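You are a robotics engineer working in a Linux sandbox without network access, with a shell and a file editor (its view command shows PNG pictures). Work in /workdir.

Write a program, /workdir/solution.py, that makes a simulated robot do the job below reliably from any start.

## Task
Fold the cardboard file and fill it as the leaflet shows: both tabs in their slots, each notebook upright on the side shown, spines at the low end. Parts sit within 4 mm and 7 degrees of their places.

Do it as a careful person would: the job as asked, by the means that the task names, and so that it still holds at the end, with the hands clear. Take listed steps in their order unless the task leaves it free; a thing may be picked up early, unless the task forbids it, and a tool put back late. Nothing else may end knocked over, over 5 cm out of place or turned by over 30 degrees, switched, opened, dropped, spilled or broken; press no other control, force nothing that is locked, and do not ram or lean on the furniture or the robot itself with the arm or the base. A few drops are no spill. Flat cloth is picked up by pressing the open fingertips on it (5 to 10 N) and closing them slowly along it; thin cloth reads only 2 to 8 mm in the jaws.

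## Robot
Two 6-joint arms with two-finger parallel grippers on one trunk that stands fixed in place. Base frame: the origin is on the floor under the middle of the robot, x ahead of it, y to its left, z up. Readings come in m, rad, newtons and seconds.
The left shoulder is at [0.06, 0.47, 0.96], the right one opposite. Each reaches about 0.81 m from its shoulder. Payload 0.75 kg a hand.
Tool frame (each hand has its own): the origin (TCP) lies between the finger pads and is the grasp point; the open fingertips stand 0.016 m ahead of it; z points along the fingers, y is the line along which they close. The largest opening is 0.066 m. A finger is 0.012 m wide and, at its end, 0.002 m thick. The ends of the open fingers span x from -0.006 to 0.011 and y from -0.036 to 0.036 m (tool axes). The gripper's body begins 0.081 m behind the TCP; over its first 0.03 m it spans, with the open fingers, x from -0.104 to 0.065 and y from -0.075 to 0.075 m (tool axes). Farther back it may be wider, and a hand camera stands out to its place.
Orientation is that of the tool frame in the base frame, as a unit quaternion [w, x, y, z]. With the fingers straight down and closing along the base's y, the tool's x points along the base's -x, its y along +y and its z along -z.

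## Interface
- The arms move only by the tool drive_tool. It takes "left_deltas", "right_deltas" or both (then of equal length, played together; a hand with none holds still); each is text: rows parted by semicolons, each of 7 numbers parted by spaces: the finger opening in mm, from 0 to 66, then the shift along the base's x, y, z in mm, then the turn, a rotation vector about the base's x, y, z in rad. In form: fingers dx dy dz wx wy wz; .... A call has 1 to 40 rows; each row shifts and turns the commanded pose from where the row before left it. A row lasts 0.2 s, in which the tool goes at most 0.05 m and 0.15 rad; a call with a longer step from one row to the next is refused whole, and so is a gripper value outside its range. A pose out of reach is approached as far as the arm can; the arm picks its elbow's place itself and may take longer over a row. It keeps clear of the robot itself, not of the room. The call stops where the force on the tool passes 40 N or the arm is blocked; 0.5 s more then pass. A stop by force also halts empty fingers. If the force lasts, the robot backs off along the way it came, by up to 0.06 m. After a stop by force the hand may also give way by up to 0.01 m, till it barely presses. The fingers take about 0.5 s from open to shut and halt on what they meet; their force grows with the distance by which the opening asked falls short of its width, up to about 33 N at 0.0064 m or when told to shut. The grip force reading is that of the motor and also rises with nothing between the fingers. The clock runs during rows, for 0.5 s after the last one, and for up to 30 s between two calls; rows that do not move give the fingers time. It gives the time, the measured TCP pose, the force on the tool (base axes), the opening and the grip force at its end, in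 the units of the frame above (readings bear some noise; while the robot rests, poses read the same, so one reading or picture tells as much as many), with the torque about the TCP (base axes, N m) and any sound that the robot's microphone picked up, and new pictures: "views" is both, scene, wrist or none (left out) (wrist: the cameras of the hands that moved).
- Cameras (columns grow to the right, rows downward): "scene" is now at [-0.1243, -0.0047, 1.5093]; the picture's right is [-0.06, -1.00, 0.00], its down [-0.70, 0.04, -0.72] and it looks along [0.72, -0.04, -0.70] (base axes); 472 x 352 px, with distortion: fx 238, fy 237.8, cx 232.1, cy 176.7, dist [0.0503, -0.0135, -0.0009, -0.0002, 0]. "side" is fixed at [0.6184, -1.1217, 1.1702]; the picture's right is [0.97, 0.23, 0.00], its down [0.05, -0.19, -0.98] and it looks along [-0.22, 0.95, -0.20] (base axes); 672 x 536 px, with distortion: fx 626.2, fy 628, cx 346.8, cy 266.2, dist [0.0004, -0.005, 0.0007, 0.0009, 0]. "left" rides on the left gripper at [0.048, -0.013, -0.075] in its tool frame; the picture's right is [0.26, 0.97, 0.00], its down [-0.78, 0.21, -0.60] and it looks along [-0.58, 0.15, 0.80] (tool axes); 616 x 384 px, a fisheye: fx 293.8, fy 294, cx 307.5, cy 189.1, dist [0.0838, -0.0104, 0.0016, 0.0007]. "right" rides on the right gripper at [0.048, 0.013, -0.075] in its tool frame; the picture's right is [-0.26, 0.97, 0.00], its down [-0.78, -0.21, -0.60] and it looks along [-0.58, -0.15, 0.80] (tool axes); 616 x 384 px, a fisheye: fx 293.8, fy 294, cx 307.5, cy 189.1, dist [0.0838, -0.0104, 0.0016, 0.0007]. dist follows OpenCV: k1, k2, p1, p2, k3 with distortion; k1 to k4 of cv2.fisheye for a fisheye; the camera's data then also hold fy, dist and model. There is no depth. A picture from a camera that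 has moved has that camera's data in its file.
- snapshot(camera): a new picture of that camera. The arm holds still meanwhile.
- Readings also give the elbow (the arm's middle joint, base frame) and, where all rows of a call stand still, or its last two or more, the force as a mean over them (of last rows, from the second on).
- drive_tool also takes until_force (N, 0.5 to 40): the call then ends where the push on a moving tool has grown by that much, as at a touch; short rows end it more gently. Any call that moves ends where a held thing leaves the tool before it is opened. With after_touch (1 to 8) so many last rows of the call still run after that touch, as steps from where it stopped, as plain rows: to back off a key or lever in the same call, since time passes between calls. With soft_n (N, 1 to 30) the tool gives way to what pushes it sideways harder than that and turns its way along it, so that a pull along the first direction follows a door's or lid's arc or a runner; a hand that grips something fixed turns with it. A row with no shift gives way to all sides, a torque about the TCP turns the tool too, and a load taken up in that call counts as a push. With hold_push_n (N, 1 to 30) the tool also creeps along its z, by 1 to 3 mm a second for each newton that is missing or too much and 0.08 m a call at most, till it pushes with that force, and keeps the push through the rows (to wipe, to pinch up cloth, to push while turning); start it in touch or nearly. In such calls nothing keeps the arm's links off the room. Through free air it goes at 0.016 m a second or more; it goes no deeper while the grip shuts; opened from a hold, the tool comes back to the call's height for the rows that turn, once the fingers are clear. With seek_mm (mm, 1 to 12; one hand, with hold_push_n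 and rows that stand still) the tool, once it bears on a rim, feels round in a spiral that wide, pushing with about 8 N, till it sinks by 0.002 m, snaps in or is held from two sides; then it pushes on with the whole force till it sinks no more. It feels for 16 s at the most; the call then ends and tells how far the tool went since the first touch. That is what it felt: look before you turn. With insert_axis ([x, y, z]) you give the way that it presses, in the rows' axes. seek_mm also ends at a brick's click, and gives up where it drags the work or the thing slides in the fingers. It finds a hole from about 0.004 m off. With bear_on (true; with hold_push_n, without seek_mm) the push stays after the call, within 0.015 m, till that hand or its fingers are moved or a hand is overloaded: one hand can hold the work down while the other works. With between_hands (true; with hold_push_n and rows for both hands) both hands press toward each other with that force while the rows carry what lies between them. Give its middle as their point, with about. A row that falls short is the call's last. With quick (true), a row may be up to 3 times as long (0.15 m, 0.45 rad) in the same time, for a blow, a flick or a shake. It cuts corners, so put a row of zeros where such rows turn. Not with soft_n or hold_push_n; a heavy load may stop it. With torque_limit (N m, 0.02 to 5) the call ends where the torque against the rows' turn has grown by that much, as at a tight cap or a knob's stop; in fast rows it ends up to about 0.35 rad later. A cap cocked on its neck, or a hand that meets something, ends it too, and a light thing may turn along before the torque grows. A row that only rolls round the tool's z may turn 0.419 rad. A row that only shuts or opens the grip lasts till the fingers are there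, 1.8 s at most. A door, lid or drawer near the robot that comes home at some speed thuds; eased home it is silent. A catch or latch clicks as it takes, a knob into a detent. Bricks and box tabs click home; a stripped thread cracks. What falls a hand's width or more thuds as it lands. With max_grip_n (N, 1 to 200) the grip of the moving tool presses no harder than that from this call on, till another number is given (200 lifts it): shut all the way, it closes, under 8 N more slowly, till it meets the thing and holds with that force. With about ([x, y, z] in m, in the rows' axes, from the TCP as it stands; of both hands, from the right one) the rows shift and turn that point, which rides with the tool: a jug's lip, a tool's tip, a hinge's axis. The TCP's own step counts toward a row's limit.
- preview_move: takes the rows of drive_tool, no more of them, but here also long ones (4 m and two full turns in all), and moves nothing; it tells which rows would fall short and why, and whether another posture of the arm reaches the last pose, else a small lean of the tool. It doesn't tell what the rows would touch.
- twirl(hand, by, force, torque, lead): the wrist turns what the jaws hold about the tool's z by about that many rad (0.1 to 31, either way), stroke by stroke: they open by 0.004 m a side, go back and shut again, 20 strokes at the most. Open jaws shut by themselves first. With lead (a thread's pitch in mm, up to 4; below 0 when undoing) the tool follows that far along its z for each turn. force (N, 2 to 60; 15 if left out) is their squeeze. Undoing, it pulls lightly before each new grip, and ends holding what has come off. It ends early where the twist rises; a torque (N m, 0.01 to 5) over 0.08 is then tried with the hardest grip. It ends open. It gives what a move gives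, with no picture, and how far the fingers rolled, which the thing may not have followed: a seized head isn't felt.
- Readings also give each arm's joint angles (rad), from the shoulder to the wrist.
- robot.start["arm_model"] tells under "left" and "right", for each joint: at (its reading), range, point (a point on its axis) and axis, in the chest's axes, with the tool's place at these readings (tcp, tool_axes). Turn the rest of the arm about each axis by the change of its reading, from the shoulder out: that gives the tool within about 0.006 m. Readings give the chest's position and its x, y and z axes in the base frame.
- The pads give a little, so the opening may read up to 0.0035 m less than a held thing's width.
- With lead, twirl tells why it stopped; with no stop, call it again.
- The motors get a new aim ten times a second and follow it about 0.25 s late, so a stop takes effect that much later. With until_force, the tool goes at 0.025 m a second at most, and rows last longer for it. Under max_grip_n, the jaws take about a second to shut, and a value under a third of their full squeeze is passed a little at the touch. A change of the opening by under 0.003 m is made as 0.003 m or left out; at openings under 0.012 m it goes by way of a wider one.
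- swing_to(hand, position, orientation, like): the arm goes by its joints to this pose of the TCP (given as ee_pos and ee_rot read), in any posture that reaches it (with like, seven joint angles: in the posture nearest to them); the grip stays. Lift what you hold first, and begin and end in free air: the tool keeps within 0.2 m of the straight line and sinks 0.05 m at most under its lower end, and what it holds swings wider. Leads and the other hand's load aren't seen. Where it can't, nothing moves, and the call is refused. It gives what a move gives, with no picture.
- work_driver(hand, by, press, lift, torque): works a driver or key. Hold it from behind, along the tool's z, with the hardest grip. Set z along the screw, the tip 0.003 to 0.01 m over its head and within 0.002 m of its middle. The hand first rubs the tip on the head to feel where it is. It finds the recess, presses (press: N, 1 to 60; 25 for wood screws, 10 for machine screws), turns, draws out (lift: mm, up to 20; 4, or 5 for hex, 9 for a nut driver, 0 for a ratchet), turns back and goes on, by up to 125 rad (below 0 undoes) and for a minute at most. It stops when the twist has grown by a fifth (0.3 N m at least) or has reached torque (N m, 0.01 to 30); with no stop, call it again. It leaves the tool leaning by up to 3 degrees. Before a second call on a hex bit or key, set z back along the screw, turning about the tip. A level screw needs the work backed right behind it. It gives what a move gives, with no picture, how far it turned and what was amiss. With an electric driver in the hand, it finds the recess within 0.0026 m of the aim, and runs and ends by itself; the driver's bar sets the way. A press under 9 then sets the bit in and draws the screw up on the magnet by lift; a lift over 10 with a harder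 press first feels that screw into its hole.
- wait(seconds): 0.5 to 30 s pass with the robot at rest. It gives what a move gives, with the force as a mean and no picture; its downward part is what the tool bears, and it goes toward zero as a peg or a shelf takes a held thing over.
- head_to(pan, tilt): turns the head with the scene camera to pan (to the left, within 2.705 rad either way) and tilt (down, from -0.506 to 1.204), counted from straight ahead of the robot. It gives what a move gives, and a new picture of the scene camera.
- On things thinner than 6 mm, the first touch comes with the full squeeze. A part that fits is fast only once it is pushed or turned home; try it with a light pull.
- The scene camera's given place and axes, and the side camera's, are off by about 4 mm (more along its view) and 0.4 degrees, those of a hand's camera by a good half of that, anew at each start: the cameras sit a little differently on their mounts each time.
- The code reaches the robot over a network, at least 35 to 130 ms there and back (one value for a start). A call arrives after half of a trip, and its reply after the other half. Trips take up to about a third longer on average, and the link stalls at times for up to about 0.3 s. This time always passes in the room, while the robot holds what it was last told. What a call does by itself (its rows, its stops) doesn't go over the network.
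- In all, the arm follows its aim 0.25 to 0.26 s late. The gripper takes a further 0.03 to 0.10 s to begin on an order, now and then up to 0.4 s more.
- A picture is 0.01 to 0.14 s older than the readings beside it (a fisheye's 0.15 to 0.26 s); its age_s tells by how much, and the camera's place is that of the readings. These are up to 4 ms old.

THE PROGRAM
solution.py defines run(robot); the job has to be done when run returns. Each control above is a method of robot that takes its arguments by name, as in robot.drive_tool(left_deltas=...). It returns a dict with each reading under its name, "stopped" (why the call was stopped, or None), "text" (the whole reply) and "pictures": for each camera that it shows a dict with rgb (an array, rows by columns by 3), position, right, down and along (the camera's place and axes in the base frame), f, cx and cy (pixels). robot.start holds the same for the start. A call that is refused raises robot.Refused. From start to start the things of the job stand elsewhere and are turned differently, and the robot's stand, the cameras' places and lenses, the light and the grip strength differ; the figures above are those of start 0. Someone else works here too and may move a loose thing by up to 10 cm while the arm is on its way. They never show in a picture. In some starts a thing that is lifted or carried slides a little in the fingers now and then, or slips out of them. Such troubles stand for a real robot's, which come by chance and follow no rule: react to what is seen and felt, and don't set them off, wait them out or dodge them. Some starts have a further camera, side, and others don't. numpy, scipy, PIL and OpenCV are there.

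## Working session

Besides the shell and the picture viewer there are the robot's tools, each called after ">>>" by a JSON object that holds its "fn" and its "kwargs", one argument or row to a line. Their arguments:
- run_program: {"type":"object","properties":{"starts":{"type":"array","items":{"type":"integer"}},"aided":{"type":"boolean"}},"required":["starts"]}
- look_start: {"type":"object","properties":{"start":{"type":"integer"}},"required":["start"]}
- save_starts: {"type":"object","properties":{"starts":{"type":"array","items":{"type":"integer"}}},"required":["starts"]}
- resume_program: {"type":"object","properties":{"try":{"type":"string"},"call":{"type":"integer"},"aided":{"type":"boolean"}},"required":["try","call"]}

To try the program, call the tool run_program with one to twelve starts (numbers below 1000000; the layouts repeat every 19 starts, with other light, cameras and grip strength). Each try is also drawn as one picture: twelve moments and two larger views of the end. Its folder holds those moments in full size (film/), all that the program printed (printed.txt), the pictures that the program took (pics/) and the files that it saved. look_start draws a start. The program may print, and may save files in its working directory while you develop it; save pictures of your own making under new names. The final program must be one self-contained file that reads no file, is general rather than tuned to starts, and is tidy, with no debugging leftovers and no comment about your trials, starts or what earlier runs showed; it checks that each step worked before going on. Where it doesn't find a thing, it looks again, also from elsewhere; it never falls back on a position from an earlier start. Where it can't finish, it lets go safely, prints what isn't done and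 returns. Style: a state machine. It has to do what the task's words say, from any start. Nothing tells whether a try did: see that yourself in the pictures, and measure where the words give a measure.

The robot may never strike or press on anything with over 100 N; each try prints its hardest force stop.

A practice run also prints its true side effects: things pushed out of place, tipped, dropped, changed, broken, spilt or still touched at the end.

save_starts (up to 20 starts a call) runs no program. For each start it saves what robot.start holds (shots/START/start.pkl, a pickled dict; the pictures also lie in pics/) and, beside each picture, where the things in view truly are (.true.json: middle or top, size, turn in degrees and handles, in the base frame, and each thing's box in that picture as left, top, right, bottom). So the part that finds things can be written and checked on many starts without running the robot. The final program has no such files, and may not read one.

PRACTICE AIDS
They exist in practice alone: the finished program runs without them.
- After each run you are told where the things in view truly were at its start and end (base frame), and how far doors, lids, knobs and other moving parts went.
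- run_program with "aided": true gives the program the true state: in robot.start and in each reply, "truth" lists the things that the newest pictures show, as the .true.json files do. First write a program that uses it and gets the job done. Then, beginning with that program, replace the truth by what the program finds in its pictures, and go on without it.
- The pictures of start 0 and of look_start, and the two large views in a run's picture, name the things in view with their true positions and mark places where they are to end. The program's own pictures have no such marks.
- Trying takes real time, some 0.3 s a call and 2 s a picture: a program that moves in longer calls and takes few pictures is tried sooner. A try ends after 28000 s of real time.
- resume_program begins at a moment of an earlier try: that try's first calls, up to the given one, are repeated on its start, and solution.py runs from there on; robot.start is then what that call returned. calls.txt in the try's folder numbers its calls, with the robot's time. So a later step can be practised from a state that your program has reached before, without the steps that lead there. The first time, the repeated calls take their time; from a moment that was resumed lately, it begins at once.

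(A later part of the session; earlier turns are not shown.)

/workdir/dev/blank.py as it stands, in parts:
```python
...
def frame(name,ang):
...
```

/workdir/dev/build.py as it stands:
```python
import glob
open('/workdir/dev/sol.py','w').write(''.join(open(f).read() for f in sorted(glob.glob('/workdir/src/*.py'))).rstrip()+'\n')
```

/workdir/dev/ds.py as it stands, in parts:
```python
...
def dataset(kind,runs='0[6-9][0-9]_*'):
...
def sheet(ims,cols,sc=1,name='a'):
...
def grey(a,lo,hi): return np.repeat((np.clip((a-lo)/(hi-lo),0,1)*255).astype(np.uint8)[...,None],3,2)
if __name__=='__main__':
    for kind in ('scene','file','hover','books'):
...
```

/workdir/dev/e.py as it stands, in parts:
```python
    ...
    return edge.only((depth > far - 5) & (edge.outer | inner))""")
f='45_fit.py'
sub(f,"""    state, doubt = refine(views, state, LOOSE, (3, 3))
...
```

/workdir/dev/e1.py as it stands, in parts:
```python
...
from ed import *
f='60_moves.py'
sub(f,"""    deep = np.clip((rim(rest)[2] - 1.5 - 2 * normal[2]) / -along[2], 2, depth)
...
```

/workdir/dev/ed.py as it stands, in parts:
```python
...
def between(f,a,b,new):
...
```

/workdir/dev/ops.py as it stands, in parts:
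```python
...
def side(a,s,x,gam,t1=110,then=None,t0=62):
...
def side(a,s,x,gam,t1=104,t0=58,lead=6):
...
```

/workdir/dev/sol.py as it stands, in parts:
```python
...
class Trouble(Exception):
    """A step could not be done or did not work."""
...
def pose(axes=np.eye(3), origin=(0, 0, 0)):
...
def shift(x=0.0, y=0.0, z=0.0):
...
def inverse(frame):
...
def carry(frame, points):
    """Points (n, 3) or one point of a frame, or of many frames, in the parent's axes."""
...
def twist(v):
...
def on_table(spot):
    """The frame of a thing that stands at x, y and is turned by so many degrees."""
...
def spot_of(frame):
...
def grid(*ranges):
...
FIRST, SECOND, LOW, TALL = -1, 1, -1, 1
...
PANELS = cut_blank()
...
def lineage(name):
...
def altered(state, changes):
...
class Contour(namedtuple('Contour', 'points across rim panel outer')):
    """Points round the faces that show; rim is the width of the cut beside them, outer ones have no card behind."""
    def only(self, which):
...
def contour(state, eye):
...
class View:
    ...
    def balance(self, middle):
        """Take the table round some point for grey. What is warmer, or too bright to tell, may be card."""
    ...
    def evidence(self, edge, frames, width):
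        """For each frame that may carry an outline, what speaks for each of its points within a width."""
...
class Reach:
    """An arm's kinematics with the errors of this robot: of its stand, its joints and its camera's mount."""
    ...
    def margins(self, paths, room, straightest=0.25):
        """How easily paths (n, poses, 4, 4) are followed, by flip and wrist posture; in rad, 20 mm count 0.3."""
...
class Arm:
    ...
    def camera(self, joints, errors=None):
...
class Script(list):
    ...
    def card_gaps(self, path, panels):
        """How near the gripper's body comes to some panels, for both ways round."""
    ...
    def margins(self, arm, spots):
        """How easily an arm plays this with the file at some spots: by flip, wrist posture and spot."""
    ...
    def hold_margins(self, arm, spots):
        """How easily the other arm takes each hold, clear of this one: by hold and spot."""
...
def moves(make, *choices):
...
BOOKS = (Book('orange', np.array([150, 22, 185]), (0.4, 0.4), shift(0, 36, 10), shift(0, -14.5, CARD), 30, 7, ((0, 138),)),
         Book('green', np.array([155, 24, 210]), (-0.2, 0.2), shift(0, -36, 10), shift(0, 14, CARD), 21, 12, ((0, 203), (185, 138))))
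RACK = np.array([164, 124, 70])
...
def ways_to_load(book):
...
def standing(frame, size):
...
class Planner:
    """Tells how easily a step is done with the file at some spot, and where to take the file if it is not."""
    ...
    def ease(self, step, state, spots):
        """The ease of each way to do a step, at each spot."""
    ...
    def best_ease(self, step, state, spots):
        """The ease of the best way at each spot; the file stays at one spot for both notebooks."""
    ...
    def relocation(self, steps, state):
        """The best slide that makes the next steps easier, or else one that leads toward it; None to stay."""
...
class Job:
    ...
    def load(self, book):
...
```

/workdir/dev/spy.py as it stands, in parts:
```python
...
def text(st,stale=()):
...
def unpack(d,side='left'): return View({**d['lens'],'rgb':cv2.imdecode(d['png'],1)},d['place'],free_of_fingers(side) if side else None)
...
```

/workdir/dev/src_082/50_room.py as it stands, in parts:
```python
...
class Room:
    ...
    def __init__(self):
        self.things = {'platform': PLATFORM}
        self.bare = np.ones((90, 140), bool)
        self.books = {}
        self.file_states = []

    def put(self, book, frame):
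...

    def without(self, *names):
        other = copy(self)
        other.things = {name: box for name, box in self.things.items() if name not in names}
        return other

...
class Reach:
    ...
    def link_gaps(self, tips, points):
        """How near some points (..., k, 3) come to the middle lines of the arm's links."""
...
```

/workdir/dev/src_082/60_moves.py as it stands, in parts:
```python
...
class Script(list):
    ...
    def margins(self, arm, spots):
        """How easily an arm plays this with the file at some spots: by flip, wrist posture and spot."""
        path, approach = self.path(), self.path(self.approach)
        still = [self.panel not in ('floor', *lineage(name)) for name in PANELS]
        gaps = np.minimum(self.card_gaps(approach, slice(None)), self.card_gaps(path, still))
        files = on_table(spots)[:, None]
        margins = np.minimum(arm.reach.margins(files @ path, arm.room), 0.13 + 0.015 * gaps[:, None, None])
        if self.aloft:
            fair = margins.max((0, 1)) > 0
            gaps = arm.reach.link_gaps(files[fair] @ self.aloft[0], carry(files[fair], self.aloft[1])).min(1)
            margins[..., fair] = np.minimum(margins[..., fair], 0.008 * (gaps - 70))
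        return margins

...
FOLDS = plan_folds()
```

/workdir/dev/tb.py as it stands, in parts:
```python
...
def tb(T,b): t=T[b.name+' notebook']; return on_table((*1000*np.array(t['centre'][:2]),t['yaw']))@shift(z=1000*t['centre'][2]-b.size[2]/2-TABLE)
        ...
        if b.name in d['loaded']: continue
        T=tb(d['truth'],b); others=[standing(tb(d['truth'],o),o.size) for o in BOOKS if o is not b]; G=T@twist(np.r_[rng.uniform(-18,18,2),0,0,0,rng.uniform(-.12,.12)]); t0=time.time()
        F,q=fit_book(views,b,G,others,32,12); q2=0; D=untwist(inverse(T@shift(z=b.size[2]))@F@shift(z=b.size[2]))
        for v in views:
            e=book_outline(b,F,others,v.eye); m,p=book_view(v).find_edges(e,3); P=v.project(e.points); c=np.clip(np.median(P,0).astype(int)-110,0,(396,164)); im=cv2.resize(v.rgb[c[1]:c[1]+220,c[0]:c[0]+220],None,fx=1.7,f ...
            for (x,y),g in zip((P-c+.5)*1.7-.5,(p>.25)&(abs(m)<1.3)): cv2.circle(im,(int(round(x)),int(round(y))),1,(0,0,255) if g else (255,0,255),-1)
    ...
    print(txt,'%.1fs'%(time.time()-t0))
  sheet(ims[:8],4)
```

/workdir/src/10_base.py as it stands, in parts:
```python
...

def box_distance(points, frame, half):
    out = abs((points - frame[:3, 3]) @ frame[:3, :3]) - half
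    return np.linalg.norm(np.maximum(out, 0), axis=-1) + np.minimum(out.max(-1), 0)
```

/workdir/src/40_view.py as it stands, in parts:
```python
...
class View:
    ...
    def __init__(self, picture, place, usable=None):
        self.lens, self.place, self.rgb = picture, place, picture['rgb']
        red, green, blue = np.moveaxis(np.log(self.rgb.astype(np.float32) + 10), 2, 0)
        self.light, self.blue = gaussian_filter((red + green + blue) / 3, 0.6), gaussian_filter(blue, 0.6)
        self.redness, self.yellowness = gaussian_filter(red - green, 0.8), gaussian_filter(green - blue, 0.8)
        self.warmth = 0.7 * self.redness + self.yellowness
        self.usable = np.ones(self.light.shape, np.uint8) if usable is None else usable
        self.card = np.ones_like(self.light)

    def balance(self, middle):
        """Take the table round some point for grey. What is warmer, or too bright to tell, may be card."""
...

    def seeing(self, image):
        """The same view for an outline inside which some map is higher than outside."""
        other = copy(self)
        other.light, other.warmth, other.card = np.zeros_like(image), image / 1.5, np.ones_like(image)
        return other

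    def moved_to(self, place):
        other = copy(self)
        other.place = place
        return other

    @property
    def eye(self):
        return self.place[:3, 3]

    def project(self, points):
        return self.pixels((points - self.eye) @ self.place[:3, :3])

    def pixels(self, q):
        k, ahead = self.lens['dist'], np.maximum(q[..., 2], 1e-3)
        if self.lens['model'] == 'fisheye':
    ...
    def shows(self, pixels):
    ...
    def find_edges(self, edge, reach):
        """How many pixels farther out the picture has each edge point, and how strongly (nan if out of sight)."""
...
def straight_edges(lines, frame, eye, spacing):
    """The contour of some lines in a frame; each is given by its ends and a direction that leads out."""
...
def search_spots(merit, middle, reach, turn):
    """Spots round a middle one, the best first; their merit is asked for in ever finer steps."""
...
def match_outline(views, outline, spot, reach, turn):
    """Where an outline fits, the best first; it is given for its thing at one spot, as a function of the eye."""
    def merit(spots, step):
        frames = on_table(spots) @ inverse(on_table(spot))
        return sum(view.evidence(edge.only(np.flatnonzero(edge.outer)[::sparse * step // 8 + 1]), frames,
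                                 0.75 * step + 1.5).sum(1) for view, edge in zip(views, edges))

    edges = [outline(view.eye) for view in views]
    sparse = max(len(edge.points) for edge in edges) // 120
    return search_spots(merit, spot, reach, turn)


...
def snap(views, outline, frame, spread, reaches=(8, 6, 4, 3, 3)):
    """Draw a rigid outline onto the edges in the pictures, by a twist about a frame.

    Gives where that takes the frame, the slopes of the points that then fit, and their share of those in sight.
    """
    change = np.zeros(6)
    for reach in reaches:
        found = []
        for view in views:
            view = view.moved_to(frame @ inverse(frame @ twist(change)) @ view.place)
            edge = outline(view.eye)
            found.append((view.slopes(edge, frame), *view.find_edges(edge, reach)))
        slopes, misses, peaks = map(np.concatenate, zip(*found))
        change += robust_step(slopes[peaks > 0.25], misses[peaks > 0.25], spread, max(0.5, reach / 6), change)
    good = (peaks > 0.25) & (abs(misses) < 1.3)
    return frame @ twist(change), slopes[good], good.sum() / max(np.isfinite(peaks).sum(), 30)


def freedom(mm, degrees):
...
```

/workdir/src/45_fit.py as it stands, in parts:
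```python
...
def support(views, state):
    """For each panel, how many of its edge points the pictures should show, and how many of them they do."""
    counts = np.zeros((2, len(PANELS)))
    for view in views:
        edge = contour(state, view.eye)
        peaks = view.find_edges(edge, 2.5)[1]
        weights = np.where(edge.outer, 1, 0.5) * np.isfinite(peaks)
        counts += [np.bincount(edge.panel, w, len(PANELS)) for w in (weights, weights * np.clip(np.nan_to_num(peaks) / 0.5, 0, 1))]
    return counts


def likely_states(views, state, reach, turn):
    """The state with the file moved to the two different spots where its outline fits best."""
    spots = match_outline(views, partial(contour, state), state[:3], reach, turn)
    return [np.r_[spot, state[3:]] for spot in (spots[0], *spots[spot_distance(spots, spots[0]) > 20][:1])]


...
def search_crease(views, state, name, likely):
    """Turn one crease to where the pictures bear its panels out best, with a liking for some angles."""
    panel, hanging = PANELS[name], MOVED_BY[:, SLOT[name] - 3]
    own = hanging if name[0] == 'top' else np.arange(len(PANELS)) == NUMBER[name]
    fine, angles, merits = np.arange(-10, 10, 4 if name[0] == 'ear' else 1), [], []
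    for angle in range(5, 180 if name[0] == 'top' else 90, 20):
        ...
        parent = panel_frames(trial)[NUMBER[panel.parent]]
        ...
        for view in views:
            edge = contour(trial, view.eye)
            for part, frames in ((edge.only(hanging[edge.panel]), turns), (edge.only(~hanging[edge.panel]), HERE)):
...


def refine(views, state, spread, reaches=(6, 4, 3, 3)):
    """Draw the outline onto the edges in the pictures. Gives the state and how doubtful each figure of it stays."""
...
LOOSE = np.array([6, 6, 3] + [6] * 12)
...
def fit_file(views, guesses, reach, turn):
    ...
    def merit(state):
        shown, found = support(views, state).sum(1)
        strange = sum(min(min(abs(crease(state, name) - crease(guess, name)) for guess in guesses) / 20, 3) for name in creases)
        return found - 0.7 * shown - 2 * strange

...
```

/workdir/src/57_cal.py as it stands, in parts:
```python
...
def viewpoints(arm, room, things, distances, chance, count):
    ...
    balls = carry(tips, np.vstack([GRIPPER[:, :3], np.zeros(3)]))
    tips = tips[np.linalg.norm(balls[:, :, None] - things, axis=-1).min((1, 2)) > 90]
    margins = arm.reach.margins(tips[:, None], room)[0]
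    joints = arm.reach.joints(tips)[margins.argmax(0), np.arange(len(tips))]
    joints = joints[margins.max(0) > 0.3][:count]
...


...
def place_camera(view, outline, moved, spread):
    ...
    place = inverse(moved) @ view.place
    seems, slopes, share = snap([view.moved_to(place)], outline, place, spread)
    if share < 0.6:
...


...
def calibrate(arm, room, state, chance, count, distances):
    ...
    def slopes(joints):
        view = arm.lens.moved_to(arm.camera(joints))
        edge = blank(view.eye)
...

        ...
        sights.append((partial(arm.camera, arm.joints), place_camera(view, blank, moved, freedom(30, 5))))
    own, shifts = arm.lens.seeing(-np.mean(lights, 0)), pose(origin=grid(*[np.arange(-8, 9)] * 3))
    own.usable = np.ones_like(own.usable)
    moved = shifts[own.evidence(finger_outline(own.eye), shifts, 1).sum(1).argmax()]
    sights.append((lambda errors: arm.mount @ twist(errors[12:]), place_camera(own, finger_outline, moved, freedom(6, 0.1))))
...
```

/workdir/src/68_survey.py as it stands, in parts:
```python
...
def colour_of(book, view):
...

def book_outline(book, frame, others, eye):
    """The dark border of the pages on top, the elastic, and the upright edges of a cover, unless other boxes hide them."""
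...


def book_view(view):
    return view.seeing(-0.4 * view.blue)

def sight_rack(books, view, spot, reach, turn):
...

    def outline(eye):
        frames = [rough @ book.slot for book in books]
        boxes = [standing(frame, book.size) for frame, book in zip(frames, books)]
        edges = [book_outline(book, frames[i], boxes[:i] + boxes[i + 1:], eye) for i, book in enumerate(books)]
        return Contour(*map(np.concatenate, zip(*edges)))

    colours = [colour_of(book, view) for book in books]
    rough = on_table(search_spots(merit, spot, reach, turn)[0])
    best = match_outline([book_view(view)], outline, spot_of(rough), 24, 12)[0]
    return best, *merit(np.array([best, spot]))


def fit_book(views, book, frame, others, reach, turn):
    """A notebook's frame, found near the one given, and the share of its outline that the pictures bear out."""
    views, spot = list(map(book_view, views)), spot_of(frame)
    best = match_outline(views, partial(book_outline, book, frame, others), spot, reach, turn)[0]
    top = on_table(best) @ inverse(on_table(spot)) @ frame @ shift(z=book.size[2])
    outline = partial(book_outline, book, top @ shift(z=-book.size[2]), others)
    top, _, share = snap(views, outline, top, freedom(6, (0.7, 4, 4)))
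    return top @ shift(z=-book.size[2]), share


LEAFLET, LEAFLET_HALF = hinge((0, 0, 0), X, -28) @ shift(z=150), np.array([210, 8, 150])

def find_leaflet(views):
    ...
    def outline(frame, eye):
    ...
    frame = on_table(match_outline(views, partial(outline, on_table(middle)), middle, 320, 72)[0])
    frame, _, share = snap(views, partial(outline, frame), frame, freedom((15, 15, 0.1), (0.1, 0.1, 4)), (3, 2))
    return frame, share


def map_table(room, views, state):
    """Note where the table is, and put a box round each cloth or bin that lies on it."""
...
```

View /workdir/dev/a.png

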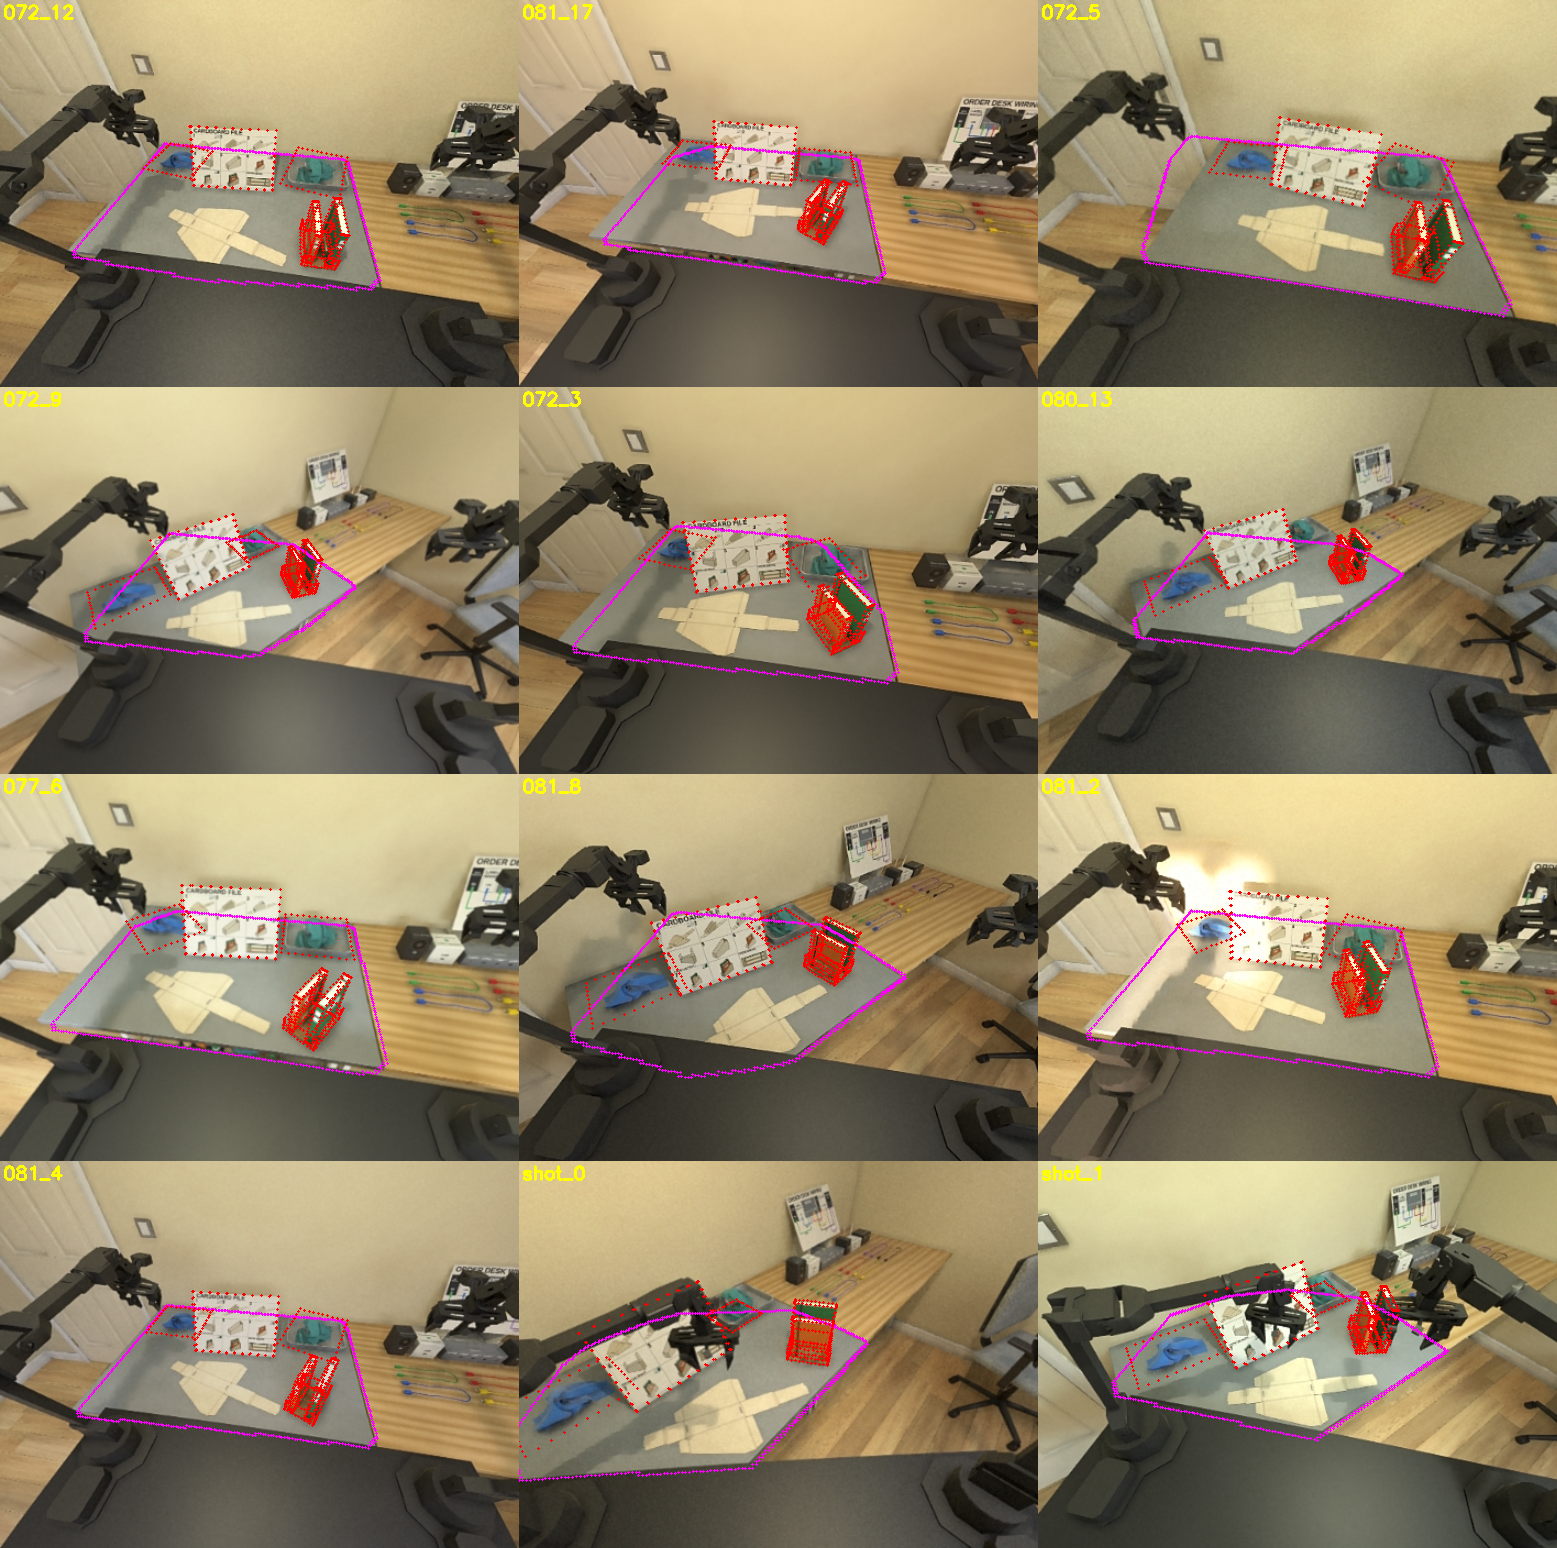

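```bash
cd /workdir; cp /tmp/S.pkl dev/S.pkl; cat > dev/pl3.py <<'E'
from ds import *
from multiprocessing import Pool
class A:
    def __init__(s,h,room): s.side=h; s.reach=Reach(h); s.room=room
R={int(r[2][0].split('_')[1])%19:r[2] for r in pickle.load(open('/workdir/dev/S.pkl','rb'))}
def setup(s):
    k,st,room=R[s]; room.things['wall']=(room.things['leaflet'][0]@inverse(LEAFLET)@shift(y=250),np.array([500,50,900]))
    P=Planner(room,A('left',room),A('right',room)); P.left.partner,P.right.partner=P.right,P.left; return st,room,P
def one(s):
    st,room,P=setup(s); txt='%d %s:'%(s,st[:3].round().astype(int)); t=time.time(); steps=FOLDS+list(BOOKS)
    for i,f in enumerate(steps):
        for hop in range(3):
            if P.best_ease(f,st,st[None,:3])[0]>EASY-0.03 or f is BOOKS[1]: break
            r=P.relocation([x for x in steps[i:i+4] if x is not BOOKS[1]],st)
            if r is None: break
            st=st.copy(); st[:3]=spot_of(on_table(st[:3])@r[1].carried[-1]); txt+=' %d>%s%s'%(i,r[0].side[0],st[:3].round().astype(int))
        e=P.ease(f,st,st[None,:3])[:,0]; k=(np.minimum(e,.3)-.005*np.arange(len(e))).argmax()
        if e[k]<0.17 or isinstance(f,Book): txt+=' %d:%s(%.2f)'%(i,ways_to_load(f)[k] if isinstance(f,Book) else k,e[k])
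        if isinstance(f,Fold): st=altered(st,f.result)
        else: room.put(f,on_table(st[:3])@f.place)
    return ' '.join(txt.split()).replace(', ',',').replace('[ ','[')+' %.0fs'%(time.time()-t)
if __name__=='__main__':
    for r in Pool(2).imap(one,list(map(int,sys.argv[1:])) or range(19)): print(r,flush=True)
E
timeout 570 python3 dev/pl3.py
```

```text
0 [371 168 -71]: 1>l[420 140 -70] 9>l[400 200 -30] 13>l[380 40 -110] 17>l[340 60 -100] 17>l[340 60 -100] 17>l[340 60 -100] 17:4(0.08) 20>l[320 40 140] 20:((-25,75),(0,138),0)(0.23) 21:((-25,75),(0,203),70)(0.22) 446s
1 [345 136 -70]: 1>l[400 80 -70] 4>l[440 80 -70] 6>l[360 100 -70] 9>l[320 300 -100] 11>l[360 140 -60] 13>l[360 40 -110] 17>l[380 80 110] 17:0(0.08) 20:((-30,88),(0,138),0)(0.36) 21:((-5,45),(185,138),70)(0.43) 238s
2 [442 311 -102]: 6>l[320 360 -90] 10>l[440 340 -100] 14>l[360 120 -100] 17>l[300 180 30] 17:0(0.08) 20:((-25,75),(0,138),0)(0.42) 21:((-25,75),(185,138),70)(0.45) 249s
```

```bash
cd /workdir; pkill -f pl3.py; python3 - <<'E'
import sys; sys.path.insert(0,'/workdir/dev')
from pl3 import *
import cProfile,pstats
st,room,P=setup(2); st[:3]=(360,120,-100)
for f in FOLDS[:17]: st=altered(st,f.result)
f=FOLDS[17]; print(text(st))
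for sc in f.moves(st):
    path, approach = sc.path(), sc.path(sc.approach); still = [sc.panel not in ('floor', *lineage(name)) for name in PANELS]
    print(sc.card_gaps(approach,slice(None)),sc.card_gaps(path,still),100*sc.margins(P.left,st[None,:3]).max(),100*sc.hold_margins(P.left,st[None,:3]).ravel())
    print([(n,sc.card_gaps(path,[i]).round()) for n,i in NUMBER.items() if still[i] and sc.card_gaps(path,[i]).min()<8])
pr=cProfile.Profile(); pr.enable(); P.relocation(FOLDS[17:20]+[BOOKS[0]],st); pr.disable(); pstats.Stats(pr).sort_stats('cumtime').print_stats(22)
E
grep -h "latch tall" runs/081*/out.txt | cut -c1-120
```

```text
@360,120,-100 F 64/86/63 S 64/86/63 L 86/89/90 T 45/84/2
[84.5 84.5] [-3.2 -3.2] -25.0 [-25.  -25.  -25.  -51.8 -25.  -25.  -29.8 -36.5 -25.  -25.  -25. ]
[(('side', -1), array([19.,  7.])), (('ear', -1, 1), array([-3., 10.])), (('side', 1), array([ 7., 19.])), (('ear', 1, 1), array([10., -3.]))]
[84.5 84.5] [-3.1 -3.1] -25.0 [-25.  -25.  -25.  -51.8 -25.  -25.  -29.8 -36.4 -25.  -25.  -25. ]
[(('side', -1), array([19.,  7.])), (('ear', -1, 1), array([-3., 10.])), (('side', 1), array([ 7., 19.])), (('ear', 1, 1), array([10., -3.]))]
[78.5 78.5] [-3.2 -3.2] -25.0 [-25.  -25.  -25.  -42.2 -25.  -25.  -29.8 -36.5 -25.  -25.  -25. ]
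[(('side', -1), array([19.,  7.])), (('ear', -1, 1), array([-3., 10.])), (('side', 1), array([ 7., 19.])), (('ear', 1, 1), array([10., -3.]))]
[78.5 78.5] [-3.1 -3.1] -25.0 [-25.  -25.  -25.  -42.2 -25.  -25.  -29.8 -36.4 -25.  -25.  -25. ]
[(('side', -1), array([19.,  7.])), (('ear', -1, 1), array([-3., 10.])), (('side', 1), array([ 7., 19.])), (('ear', 1, 1), array([10., -3.]))]
         463694 function calls (460922 primitive calls) in 60.496 seconds

   Ordered by: cumulative time
   List reduced from 250 to 22 due to restriction <22>

   ncalls  tottime  percall  cumtime  percall filename:lineno(function)
        1    0.001    0.001   60.496   60.496 /workdir/dev/sol.py:1666(relocation)
        1    0.001    0.001   53.587   53.587 /workdir/dev/sol.py:1638(rank_spots)
        4    0.001    0.000   53.585   13.396 /workdir/dev/sol.py:1629(best_ease)
        5    0.001    0.000   53.584   10.717 /workdir/dev/sol.py:1622(ease)
       28    0.002    0.000   44.410    1.586 /workdir/dev/sol.py:1599(script_ease)
      159    2.447    0.015   37.336    0.235 /workdir/dev/sol.py:750(margins)
      117    0.704    0.006   36.149    0.309 /workdir/dev/sol.py:1076(margins)
      363    0.044    0.000   33.385    0.092 /workdir/dev/sol.py:702(clearance)
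     2722    8.838    0.003   30.408    0.011 /workdir/dev/sol.py:121(box_distance)
    22414   26.010    0.001   26.010    0.001 {method 'reduce' of 'numpy.ufunc' objects}
      318    0.507    0.002   23.602    0.074 /workdir/dev/sol.py:733(gaps)
        8    0.052    0.006   12.912    1.614 /workdir/dev/sol.py:1089(hold_margins)
     4007    0.016    0.000   11.919    0.003 {method 'max' of 'numpy.ndarray' objects}
      318    3.549    0.011    9.506    0.030 /workdir/dev/sol.py:730(joints)
       42    0.063    0.002    9.099    0.217 /workdir/dev/sol.py:1610(book_margins)
      176    2.979    0.017    7.888    0.045 /workdir/dev/sol.py:741(link_gaps)
        2    0.062    0.031    6.885    3.443 /workdir/dev/sol.py:710(holds)
      318    2.451    0.008    5.910    0.019 /workdir/dev/sol.py:177(solve)


 605 latch tall wall:0(0.35)      @421,58,110 F 52/86/85 S 52/86/85 L 86/86/93 T 85/95/85  slip click
```

```bash
cd /workdir; python3 - <<'E'
import sys; sys.path.insert(0,'/workdir/dev'); from ed import *
between('10_base.py','def box_distance',None,'''def box_distance(points, frame, half):
    out = abs(frame[:3, :3].T @ points.reshape(-1, 3).T - (frame[:3, 3] @ frame[:3, :3])[:, None]) - half[:, None]
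    return (np.sqrt((np.maximum(out, 0) ** 2).sum(0)) + np.minimum(out.max(0), 0)).reshape(points.shape[:-1])

''')
sub('60_moves.py',"""        still = [self.panel not in ('floor', *lineage(name)) for name in PANELS]
""","""        pushed = [('ear', s, self.panel[1]) for s in (FIRST, SECOND) if self.panel[0] == 'outer']
        still = [self.panel not in ('floor', *lineage(name)) and name not in pushed for name in PANELS]
""")
E
python3 dev/build.py; python3 - <<'E'
import sys; sys.path.insert(0,'/workdir/dev')
from pl3 import *
import cProfile,pstats
st,room,P=setup(2); st[:3]=(360,120,-100)
for f in FOLDS[:17]: st=altered(st,f.result)
pr=cProfile.Profile(); pr.enable(); P.relocation(FOLDS[17:20]+[BOOKS[0]],st); pr.disable(); pstats.Stats(pr).sort_stats('tottime').print_stats(10)
E
```

```text
         455528 function calls (452756 primitive calls) in 35.792 seconds

   Ordered by: internal time
   List reduced from 250 to 10 due to restriction <10>

   ncalls  tottime  percall  cumtime  percall filename:lineno(function)
    22414   10.598    0.000   10.598    0.000 {method 'reduce' of 'numpy.ufunc' objects}
     2722    6.414    0.002    8.029    0.003 /workdir/dev/sol.py:121(box_distance)
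      318    2.975    0.009    8.379    0.026 /workdir/dev/sol.py:730(joints)
      176    2.862    0.016    7.723    0.044 /workdir/dev/sol.py:741(link_gaps)
      318    2.134    0.007    5.363    0.017 /workdir/dev/sol.py:177(solve)
      159    1.884    0.012   21.175    0.133 /workdir/dev/sol.py:750(margins)
     1073    1.816    0.002    1.824    0.002 /workdir/dev/sol.py:59(carry)
      117    0.630    0.005   21.313    0.182 /workdir/dev/sol.py:1076(margins)
```

```bash
cd /workdir; grep -h -B1 -A3 "orange\|green" runs/081*/out.txt runs/080*/out.txt | cut -c1-200 | tail -32; grep -n -i "heard\|click" runs/081_start17/printed.txt | head -3; grep -n "heard" dev/*.py | head -5
```

```text
 642 stand second side:0(0.53)    @419,59,109 F 91/89/89 S 91/89/89 L 90/86/93 T 90/95/85  
 663 orange:10(0.39)              @414,88,107 F 90/89/89 S 91/89/89 L 90/86/93 T 90/95/85  
     orange [  7.07 -15.56   2.5 ] yaw 2 tilt 0
 682 green:15(0.33)               @405,104,69 F 91/89/89 S 73/89/89? L 90/87/92 T 90/95/85 TILT 72  STOP the arm was blocked; the commanded pose is now the STOP the arm was blocked; the commanded pose
     orange [-13.38 109.78 -76.5 ] yaw 1 tilt 90
     green [ -10.78 -105.68  -52.  ] yaw 44 tilt 68
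END (look)  sim 1184 real 1482
--
 691 stand second side:6(0.28)    @400,138,100 F 90/89/89 S 91/89/89 L 90/80/99 T 90/92/88  
 713 orange:12(0.32)              @401,143,101 F 90/89/89 S 91/89/89 L 90/80/99 T 90/92/88  
     orange [ -0.05 -16.65   2.5 ] yaw 0 tilt 0
 733 green:24(0.32)               @401,143,101 F 90/89/89 S 91/89/89 L 90/82/98 T 90/92/88  
     orange [ -0.06 -16.65   2.5 ] yaw 0 tilt 0
     green [-11.25  15.05   3.  ] yaw -1 tilt 0
END (look)  sim 1366 real 1931
--
 730 slide l [380 100  40]        @381,99,40 F 91/89/89 S 91/89/89 L 90/85/94 T 90/91/88  
 751 orange:10(0.42)              @381,99,40 F 91/89/89 S 91/89/89 L 90/85/94 T 90/91/88  
     orange [  2.15 -14.55   2.5 ] yaw 0 tilt 0
 771 green:14(0.48)               @381,99,40 F 91/89/89 S 76/89/89 L 90/85/94 T 90/91/88  
     orange [  2.06 -14.61   2.5 ] yaw 0 tilt 0
     green [-7.07 15.09  3.  ] yaw -1 tilt 0
END (look)  sim 1464 real 2041
dev/spy.py:36:                if l.startswith('heard'): s.notes.append(l[7:])
```

```bash
cd /workdir; python3 - <<'E'
import sys,re; sys.path.insert(0,'/workdir/dev'); from ed import *
sub('40_view.py',"        self.card = np.ones_like(self.light)\n\n","        self.card, self.boxes = np.ones_like(self.light), []\n\n")
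between('40_view.py',"    def seeing(self, image)","    @property\n    def eye",'''    def but(self, **changes):
        other = copy(self)
        vars(other).update(changes)
        return other

    def seeing(self, image):
        """The same view for an outline inside which some map is higher than outside."""
        return self.but(light=np.zeros_like(image), warmth=image / 1.5, card=np.ones_like(image))

    def trace(self, outline, *what):
        """An outline as it is from here, less what this view's boxes hide of it."""
        edge = outline(*what, self.eye)
        for frame, half in self.boxes:
            start, end = carry(inverse(frame), edge.points), carry(inverse(frame), self.eye)
            t = (np.array([3 - half, half - 3])[:, None] - start) / (end - start + 1e-9)
            edge = edge.only(np.maximum(t.min(0).max(1), 0) > np.minimum(t.max(0).min(1), 1))
        return edge

''')
sub('40_view.py',"edges = [outline(view.eye) for view in views]","edges = [view.trace(outline) for view in views]")
sub('40_view.py',"""view.moved_to(frame @ inverse(frame @ twist(change)) @ view.place)
            edge = outline(view.eye)""","""view.but(place=frame @ inverse(frame @ twist(change)) @ view.place)
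            edge = view.trace(outline)""")
sub('45_fit.py',"contour(state, view.eye)","view.trace(contour, state)",0)
sub('45_fit.py',"contour(trial, view.eye)","view.trace(contour, trial)")
sub('57_cal.py',"view.moved_to(place)","view.but(place=place)")
sub('57_cal.py',"arm.lens.moved_to(arm.camera(joints))","arm.lens.but(place=arm.camera(joints))")
sub('57_cal.py',"""    own, shifts = arm.lens.seeing(-np.mean(lights, 0)), pose(origin=grid(*[np.arange(-8, 9)] * 3))
    own.usable = np.ones_like(own.usable)
""","""    own = arm.lens.seeing(-np.mean(lights, 0)).but(usable=np.ones_like(arm.lens.usable))
    shifts = pose(origin=grid(*[np.arange(-8, 9)] * 3))
""")
sub('57_cal.py',"""    tips = tips[np.linalg.norm(balls[:, :, None] - things, axis=-1).min((1, 2)) > 90]
""","""    tips = tips[np.linalg.norm(balls[:, :, None] - things, axis=-1).min((1, 2)) > 90]
    tips = tips[arm.reach.link_gaps(tips, things) > 130]
""")
between('68_survey.py','def book_outline','def book_view','''def book_outline(book, frame, eye):
    """The dark border of the pages on top, the elastic, and the edges of the cover that shows."""
    x, y, z = book.size * (0.5, 0.5, 1) - 2 * Z
    pages = np.array([(7 - x, 2 - y, z), (x - 27.5, 2 - y, z), (x - 27.5, y - 2, z), (7 - x, y - 2, z)])
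    lines = [(a, b, 2 * pages.mean(0) - a - b) for a, b in zip(pages, np.roll(pages, 1, 0))]
    lines.append((pages[1] + 7 * X, pages[2] + 7 * X, X))
    seen_from = carry(inverse(frame), eye)
    if abs(seen_from[1]) > y + 40:
        y = np.copysign(y, seen_from[1])
        lines += [((x, y, 0), (x, y, z), X), ((-x, y, 0), (x, y, 0), -Z)]
        lines += [((-x, y, 0), (-x, y, z), -X)] if seen_from[0] > -x else []
    return straight_edges(lines, frame, eye, 3.5)


''')
between('68_survey.py','    def outline(eye):\n        frames = [rough','    return best, *merit','''    def outline(eye):
        return Contour(*map(np.concatenate, zip(*[book_outline(book, rough @ book.slot, eye) for book in books])))

    colours = [colour_of(book, view) for book in books]
    rough = on_table(search_spots(merit, spot, reach, turn)[0])
    boxes = [standing(rough, RACK), *[standing(rough @ book.slot, book.size) for book in books]]
    best = match_outline([book_view(view, boxes)], outline, spot_of(rough), 24, 12)[0]
''')
sub('68_survey.py','''def book_view(view):
    return view.seeing(-0.4 * view.blue)''','''def book_view(view, boxes):
    return view.seeing(-0.4 * view.blue).but(boxes=boxes)''')
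between('68_survey.py','def fit_book','LEAFLET, LEAFLET_HALF','''def fit_book(views, book, frame, others, reach, turn):
    """A notebook's frame, found near the one given, and the share of its outline that the pictures bear out."""
    views, spot, top = [book_view(view, others) for view in views], spot_of(frame), shift(z=book.size[2])
    frame = on_table(match_outline(views, partial(book_outline, book, frame), spot, reach, turn)[0]) @ inverse(on_table(spot)) @ frame
    found, _, share = snap(views, partial(book_outline, book, frame), frame @ top, freedom(6, (0.7, 4, 4)))
    return found @ inverse(top), share


''')
sub('68_survey.py',"""    frame, _, share = snap(views, partial(outline, frame), frame, freedom((15, 15, 0.1), (0.1, 0.1, 4)), (3, 2))
    return frame, share
""","""    frame, _, share = snap(views, partial(outline, frame), frame, freedom((15, 15, 0.1), (0.1, 0.1, 4)), (3, 2))
    if share < 0.5:
        raise Trouble('the leaflet is not in sight')
    return frame
""")
sub('68_survey.py',"LEAFLET, LEAFLET_HALF = ",'''def find_blank(views):
    """The state of the flat blank."""
    flat = np.r_[450, 150, np.zeros(13)]
    spots = [match_outline([view], partial(contour, flat), flat[:3], 320, 180)[0] for view in views[:2]]
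    states = [refine(views, np.r_[spot, flat[3:]], np.r_[LOOSE[:3], [0.001] * 12], (3, 2))[0] for spot in spots]
    state = max(states, key=partial(borne_out, views))
    if borne_out(views, state) < 0.7:
        raise Trouble('the flat blank is not in sight')
    return np.r_[state[:3], flat[3:]]


LEAFLET, LEAFLET_HALF = ''')
sub('45_fit.py',"def likely_states",'''def borne_out(views, state):
    shown, found = support(views, state).sum(1)
    return found / max(shown, 100)


def likely_states''')
sub('45_fit.py',"""    shown, found = support(views, state).sum(1)
    return state, doubt, found / max(shown, 100)""","""    return state, doubt, borne_out(views, state)""")
sub('50_room.py',"""    def without(self""","""    def put_rack(self, spot, books):
        self.rack, self.things['rack'] = spot, standing(on_table(spot), RACK)
        for book in books:
            self.put(book, on_table(spot) @ book.slot)

    def without(self""")
sub('50_room.py',"        self.books = {}\n","        self.rack, self.books = None, {}\n")
sub('/workdir/dev/tb.py',"others=[standing(tb(d['truth'],o),o.size) for o in BOOKS if o is not b]","others=[standing(tb(d['truth'],o),o.size) for o in BOOKS if o is not b]+[standing(T@inverse(b.slot),RACK)]")
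sub('/workdir/dev/tb.py',"e=book_outline(b,F,others,v.eye); m,p=book_view(v).find_edges(e,3)","w=book_view(v,others); e=w.trace(book_outline,b,F); m,p=w.find_edges(e,3)")
sub('/workdir/dev/tb.py',"  sheet(ims[:8],4)","  ims and sheet(ims[:8],4)")
E
python3 dev/build.py; python3 dev/tb.py | sed 's/(flip 0.00)//g'; (python3 dev/pl3.py > /tmp/pl3.txt 2>&1 &)
```

```text
077_17:50 | [ 0.6  0.9 -3.1] [1.7 0.5 0.3] 0.94  | [ 1.8  1.7 -3.5] [0.9 0.4 0.7] 0.99  1.4s
077_17:51 | [-0.2  0.9 -3.5] [ 1.2 -0.2  0.3] 0.89  0.9s
077_2:56 | [-0.7 -0.9 -1.3] [0.1 0.6 0.3] 0.90  | [-0.3 -1.7 -1. ] [-0.4 -0.1  0.1] 0.97  0.7s
077_2:57 | [-0.4 -2.7 -1.8] [-0.3 -0.   0.4] 0.98  1.3s
077_6:54 | [ 1.  -3.5 -0.7] [-0.  -0.3 -0.3] 0.96  | [ 0.5 -2.8 -1. ] [-0.4 -0.  -0.8] 0.90  1.3s
077_6:55 | [-0.1 -1.9 -1.8] [ 0.6  0.  -0.2] 1.00  1.3s
080_13:60 | [-0.5 -1.4 -1.5] [-1.3 -1.3 -0.4] 1.00  | [-1.9 -1.1 -0.9] [-0.6 -0.2 -0.4] 0.96  0.6s
080_13:61 | [-1.9 -1.3 -0.7] [ 0.4 -0.5 -0.1] 0.99  0.6s
080_17:64 | [ 1.2 -3.6 -1.2] [0.1 0.9 1.1] 0.82  | [ 1.6  1.9 -5.1] [ 0.6 -0.   0.1] 0.97  0.9s
080_17:65 | [ 1.3  1.1 -5.2] [ 0.2 -0.1 -0.1] 0.89  0.7s
081_8:56 | [-1.2 -0.4  0.4] [-0.2  0.2 -0.8] 0.94  | [-0.3 -3.7 -1.9] [ 0.  -0.8  0.2] 0.93  0.5s
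081_8:57 | [-0.7  0.5  1.1] [-0.   0.4 -0.7] 0.96  0.4s
```

```bash
cd /workdir; cat > dev/th.py <<'E'
from ds import *
rng=np.random.default_rng(0); R=[]
for t,d in list(dataset('hover'))[::3]:
    v=unpack(d['view'],d['side']).balance(d['true'][:2]); row=[]
    for k in range(4):
        st=d['state'].copy(); st[:3]=d['true'][:3]+np.r_[rng.normal(0,.7,2),rng.normal(0,.2)]
        if k: a=rng.uniform(0,360); st[:3]+=np.r_[cs(a)*(15,35,70)[k-1],rng.normal(0,(3,8,15)[k-1])]
        e=v.trace(contour,st); e=e.only(e.outer); m=v.evidence(e,HERE,5); n=(m!=0).sum(); row+=[n,m.sum()/max(n,1)]
    R.append(row)
    if row[1]<0.1 or row[0]<30: print(t,d['doing'],row[0],'%.2f'%row[1])
R=np.array(R); print(len(R)); np.set_printoptions(precision=2)
for k in range(4): print(k,np.percentile(R[:,2*k+1],[0,1,5,25,50,75,95,99]))
print(np.percentile(R[:,0],[0,1,5,50]))
E
python3 dev/th.py; cat /tmp/pl3.txt
```

```text
069_17:30 raise tall wall:9(0.38) 109 -0.14
070_12:36 latch low wall:1(0.48) 80 -0.18
070_9:44 crease tall wall:3(0.43) 55 -0.10
070_9:62 fold first side:2(0.40) 113 -0.45
071_17:0 curl low wall:0(0.55) 274 0.03
073_3:0 slide l [400 240 -70] 88 -0.42
075_13:40 curl tall wall:2(0.44) 217 0.10
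075_13:46 latch tall wall:0(0.16) 140 -0.10
075_2:18 lift second side:0(0.40) 249 0.04
076_17:31 curl tall wall:6(0.26) 199 -0.07
076_17:43 slide l [480 240  60] 100 0.07
077_17:48 slide l [380 100  40] 63 0.03
077_6:40 curl tall wall:6(0.42) 160 0.07
077_6:52 stand second side:3(0.48) 72 -0.23
079_17:20 fold second low ear:0(0.42) 163 0.06
079_4:50 fold second side:2(0.46) 158 -0.04
080_13:24 fold second side:2(0.28) 224 -0.38
080_4:18 fold second side:3(0.29) 121 0.02
081_17:20 fold second side:0(0.51) 127 -0.10
081_8:46 slide l [420  60 110] 96 -0.35
292
0 [-0.45 -0.35  0.04  0.34  0.48  0.55  0.58  0.59]
1 [-0.56 -0.49 -0.42 -0.25 -0.09  0.04  0.26  0.4 ]
2 [-0.6  -0.57 -0.47 -0.39 -0.28 -0.18  0.01  0.08]
3 [-0.6  -0.6  -0.53 -0.42 -0.34 -0.25 -0.11 -0.02]
[ 40.   42.   57.2 120.5]
```

```bash
cd /workdir; cat > dev/th.py <<'E'
from ds import *
from multiprocessing import Pool
def one(x):
    t,d=x; rng=np.random.default_rng(hash(t)%1000); v=unpack(d['view'],d['side']); w=v.warmth.copy(); v.balance(d['true'][:2]); off=(w-v.warmth)[0,0]; row=[off]
    v=v.but(card=np.ones_like(w))
    for k in range(4):
        st=d['state'].copy(); st[:3]=d['true'][:3]+np.r_[rng.normal(0,.7,2),rng.normal(0,.2)]
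        if k: a=rng.uniform(0,360); st[:3]+=np.r_[cs(a)*(15,35,70)[k-1],rng.normal(0,(3,8,15)[k-1])]
        e=v.trace(contour,st); e=e.only(e.outer); m=v.evidence(e,HERE,4); n=max((m!=0).sum(),1)
        steps=grid(np.arange(-24,25,4),np.arange(-24,25,4),np.arange(-6,7,2)); M=v.evidence(e,on_table(st[:3]+steps)@inverse(on_table(st[:3])),4).sum(1)/n; near=np.linalg.norm(steps*(1,1,2),axis=1)<6
        row+=[M[near].max(),M[near].max()-M[~near].max()]
    return t,d['doing'],row
if __name__=='__main__':
    Q=Pool(1).map(one,list(dataset('hover','0[78]*'))[::3]); R=np.array([q[2] for q in Q]); np.set_printoptions(precision=2); print(len(R))
    for t,do,r in Q:
        if r[1]<0.25 or r[2]<-0.05: print(t,do,np.array(r[:3]))
    for k in range(4): print(k,np.percentile(R[:,2*k+1],[0,1,5,25,50,75,95,99]),np.percentile(R[:,2*k+2],[0,1,5,25,50,75,95,99]))
E
python3 dev/th.py; cat /tmp/pl3.txt
```

```text
Still running in the background as job /tmp/bash_jobs.1000/9267ad642020 (pid 13562).
```

```bash
cat /tmp/pl3.txt; free -m; ps aux --sort=-%cpu | head -6 | cut -c1-200
```

```text
0 [371 168 -71]: 1>l[420 140 -70] 9>l[400 200 -30] 13>l[380 40 -110] 19>l[360 40 130] 20:((-25,75),(0,138),0)(0.28) 21:((-25,75),(0,203),70)(0.22) 146s
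1 [345 136 -70]: 1>l[400 80 -70] 4>l[440 80 -70] 6>l[360 100 -70] 9>l[320 300 -100] 11>l[360 140 -60] 13>l[360 40 -110] 20>l[360 -60 -10] 20:((-25,75),(0,138),0)(0.39) 21:((-5,45),(0,203),70)(0.46) 132s
2 [442 311 -102]: 6>l[320 360 -90] 10>l[440 340 -100] 14>l[340 120 -100] 20>l[300 -20 140] 20:((0,0),(0,138),70)(0.36) 21:((0,0),(185,138),70)(0.42) 260s
3 [371 341 -88]: 2>l[340 220 -50] 5>l[340 420 -110] 13>l[380 220 -100] 16>l[420 160 110] 20>l[300 20 110] 20:((3,15),(0,138),0)(0.41) 21:((3,15),(185,138),0)(0.47) 195s
               total        used        free      shared  buff/cache   available
Mem:            3984         952        2883          13         380        3031
Swap:              0           0           0
USER       PID %CPU %MEM    VSZ   RSS TTY      STAT START   TIME COMMAND
root     11475  0.5  0.0      0     0 ?        I    Dec28   1:02 [kdamond.0]
```

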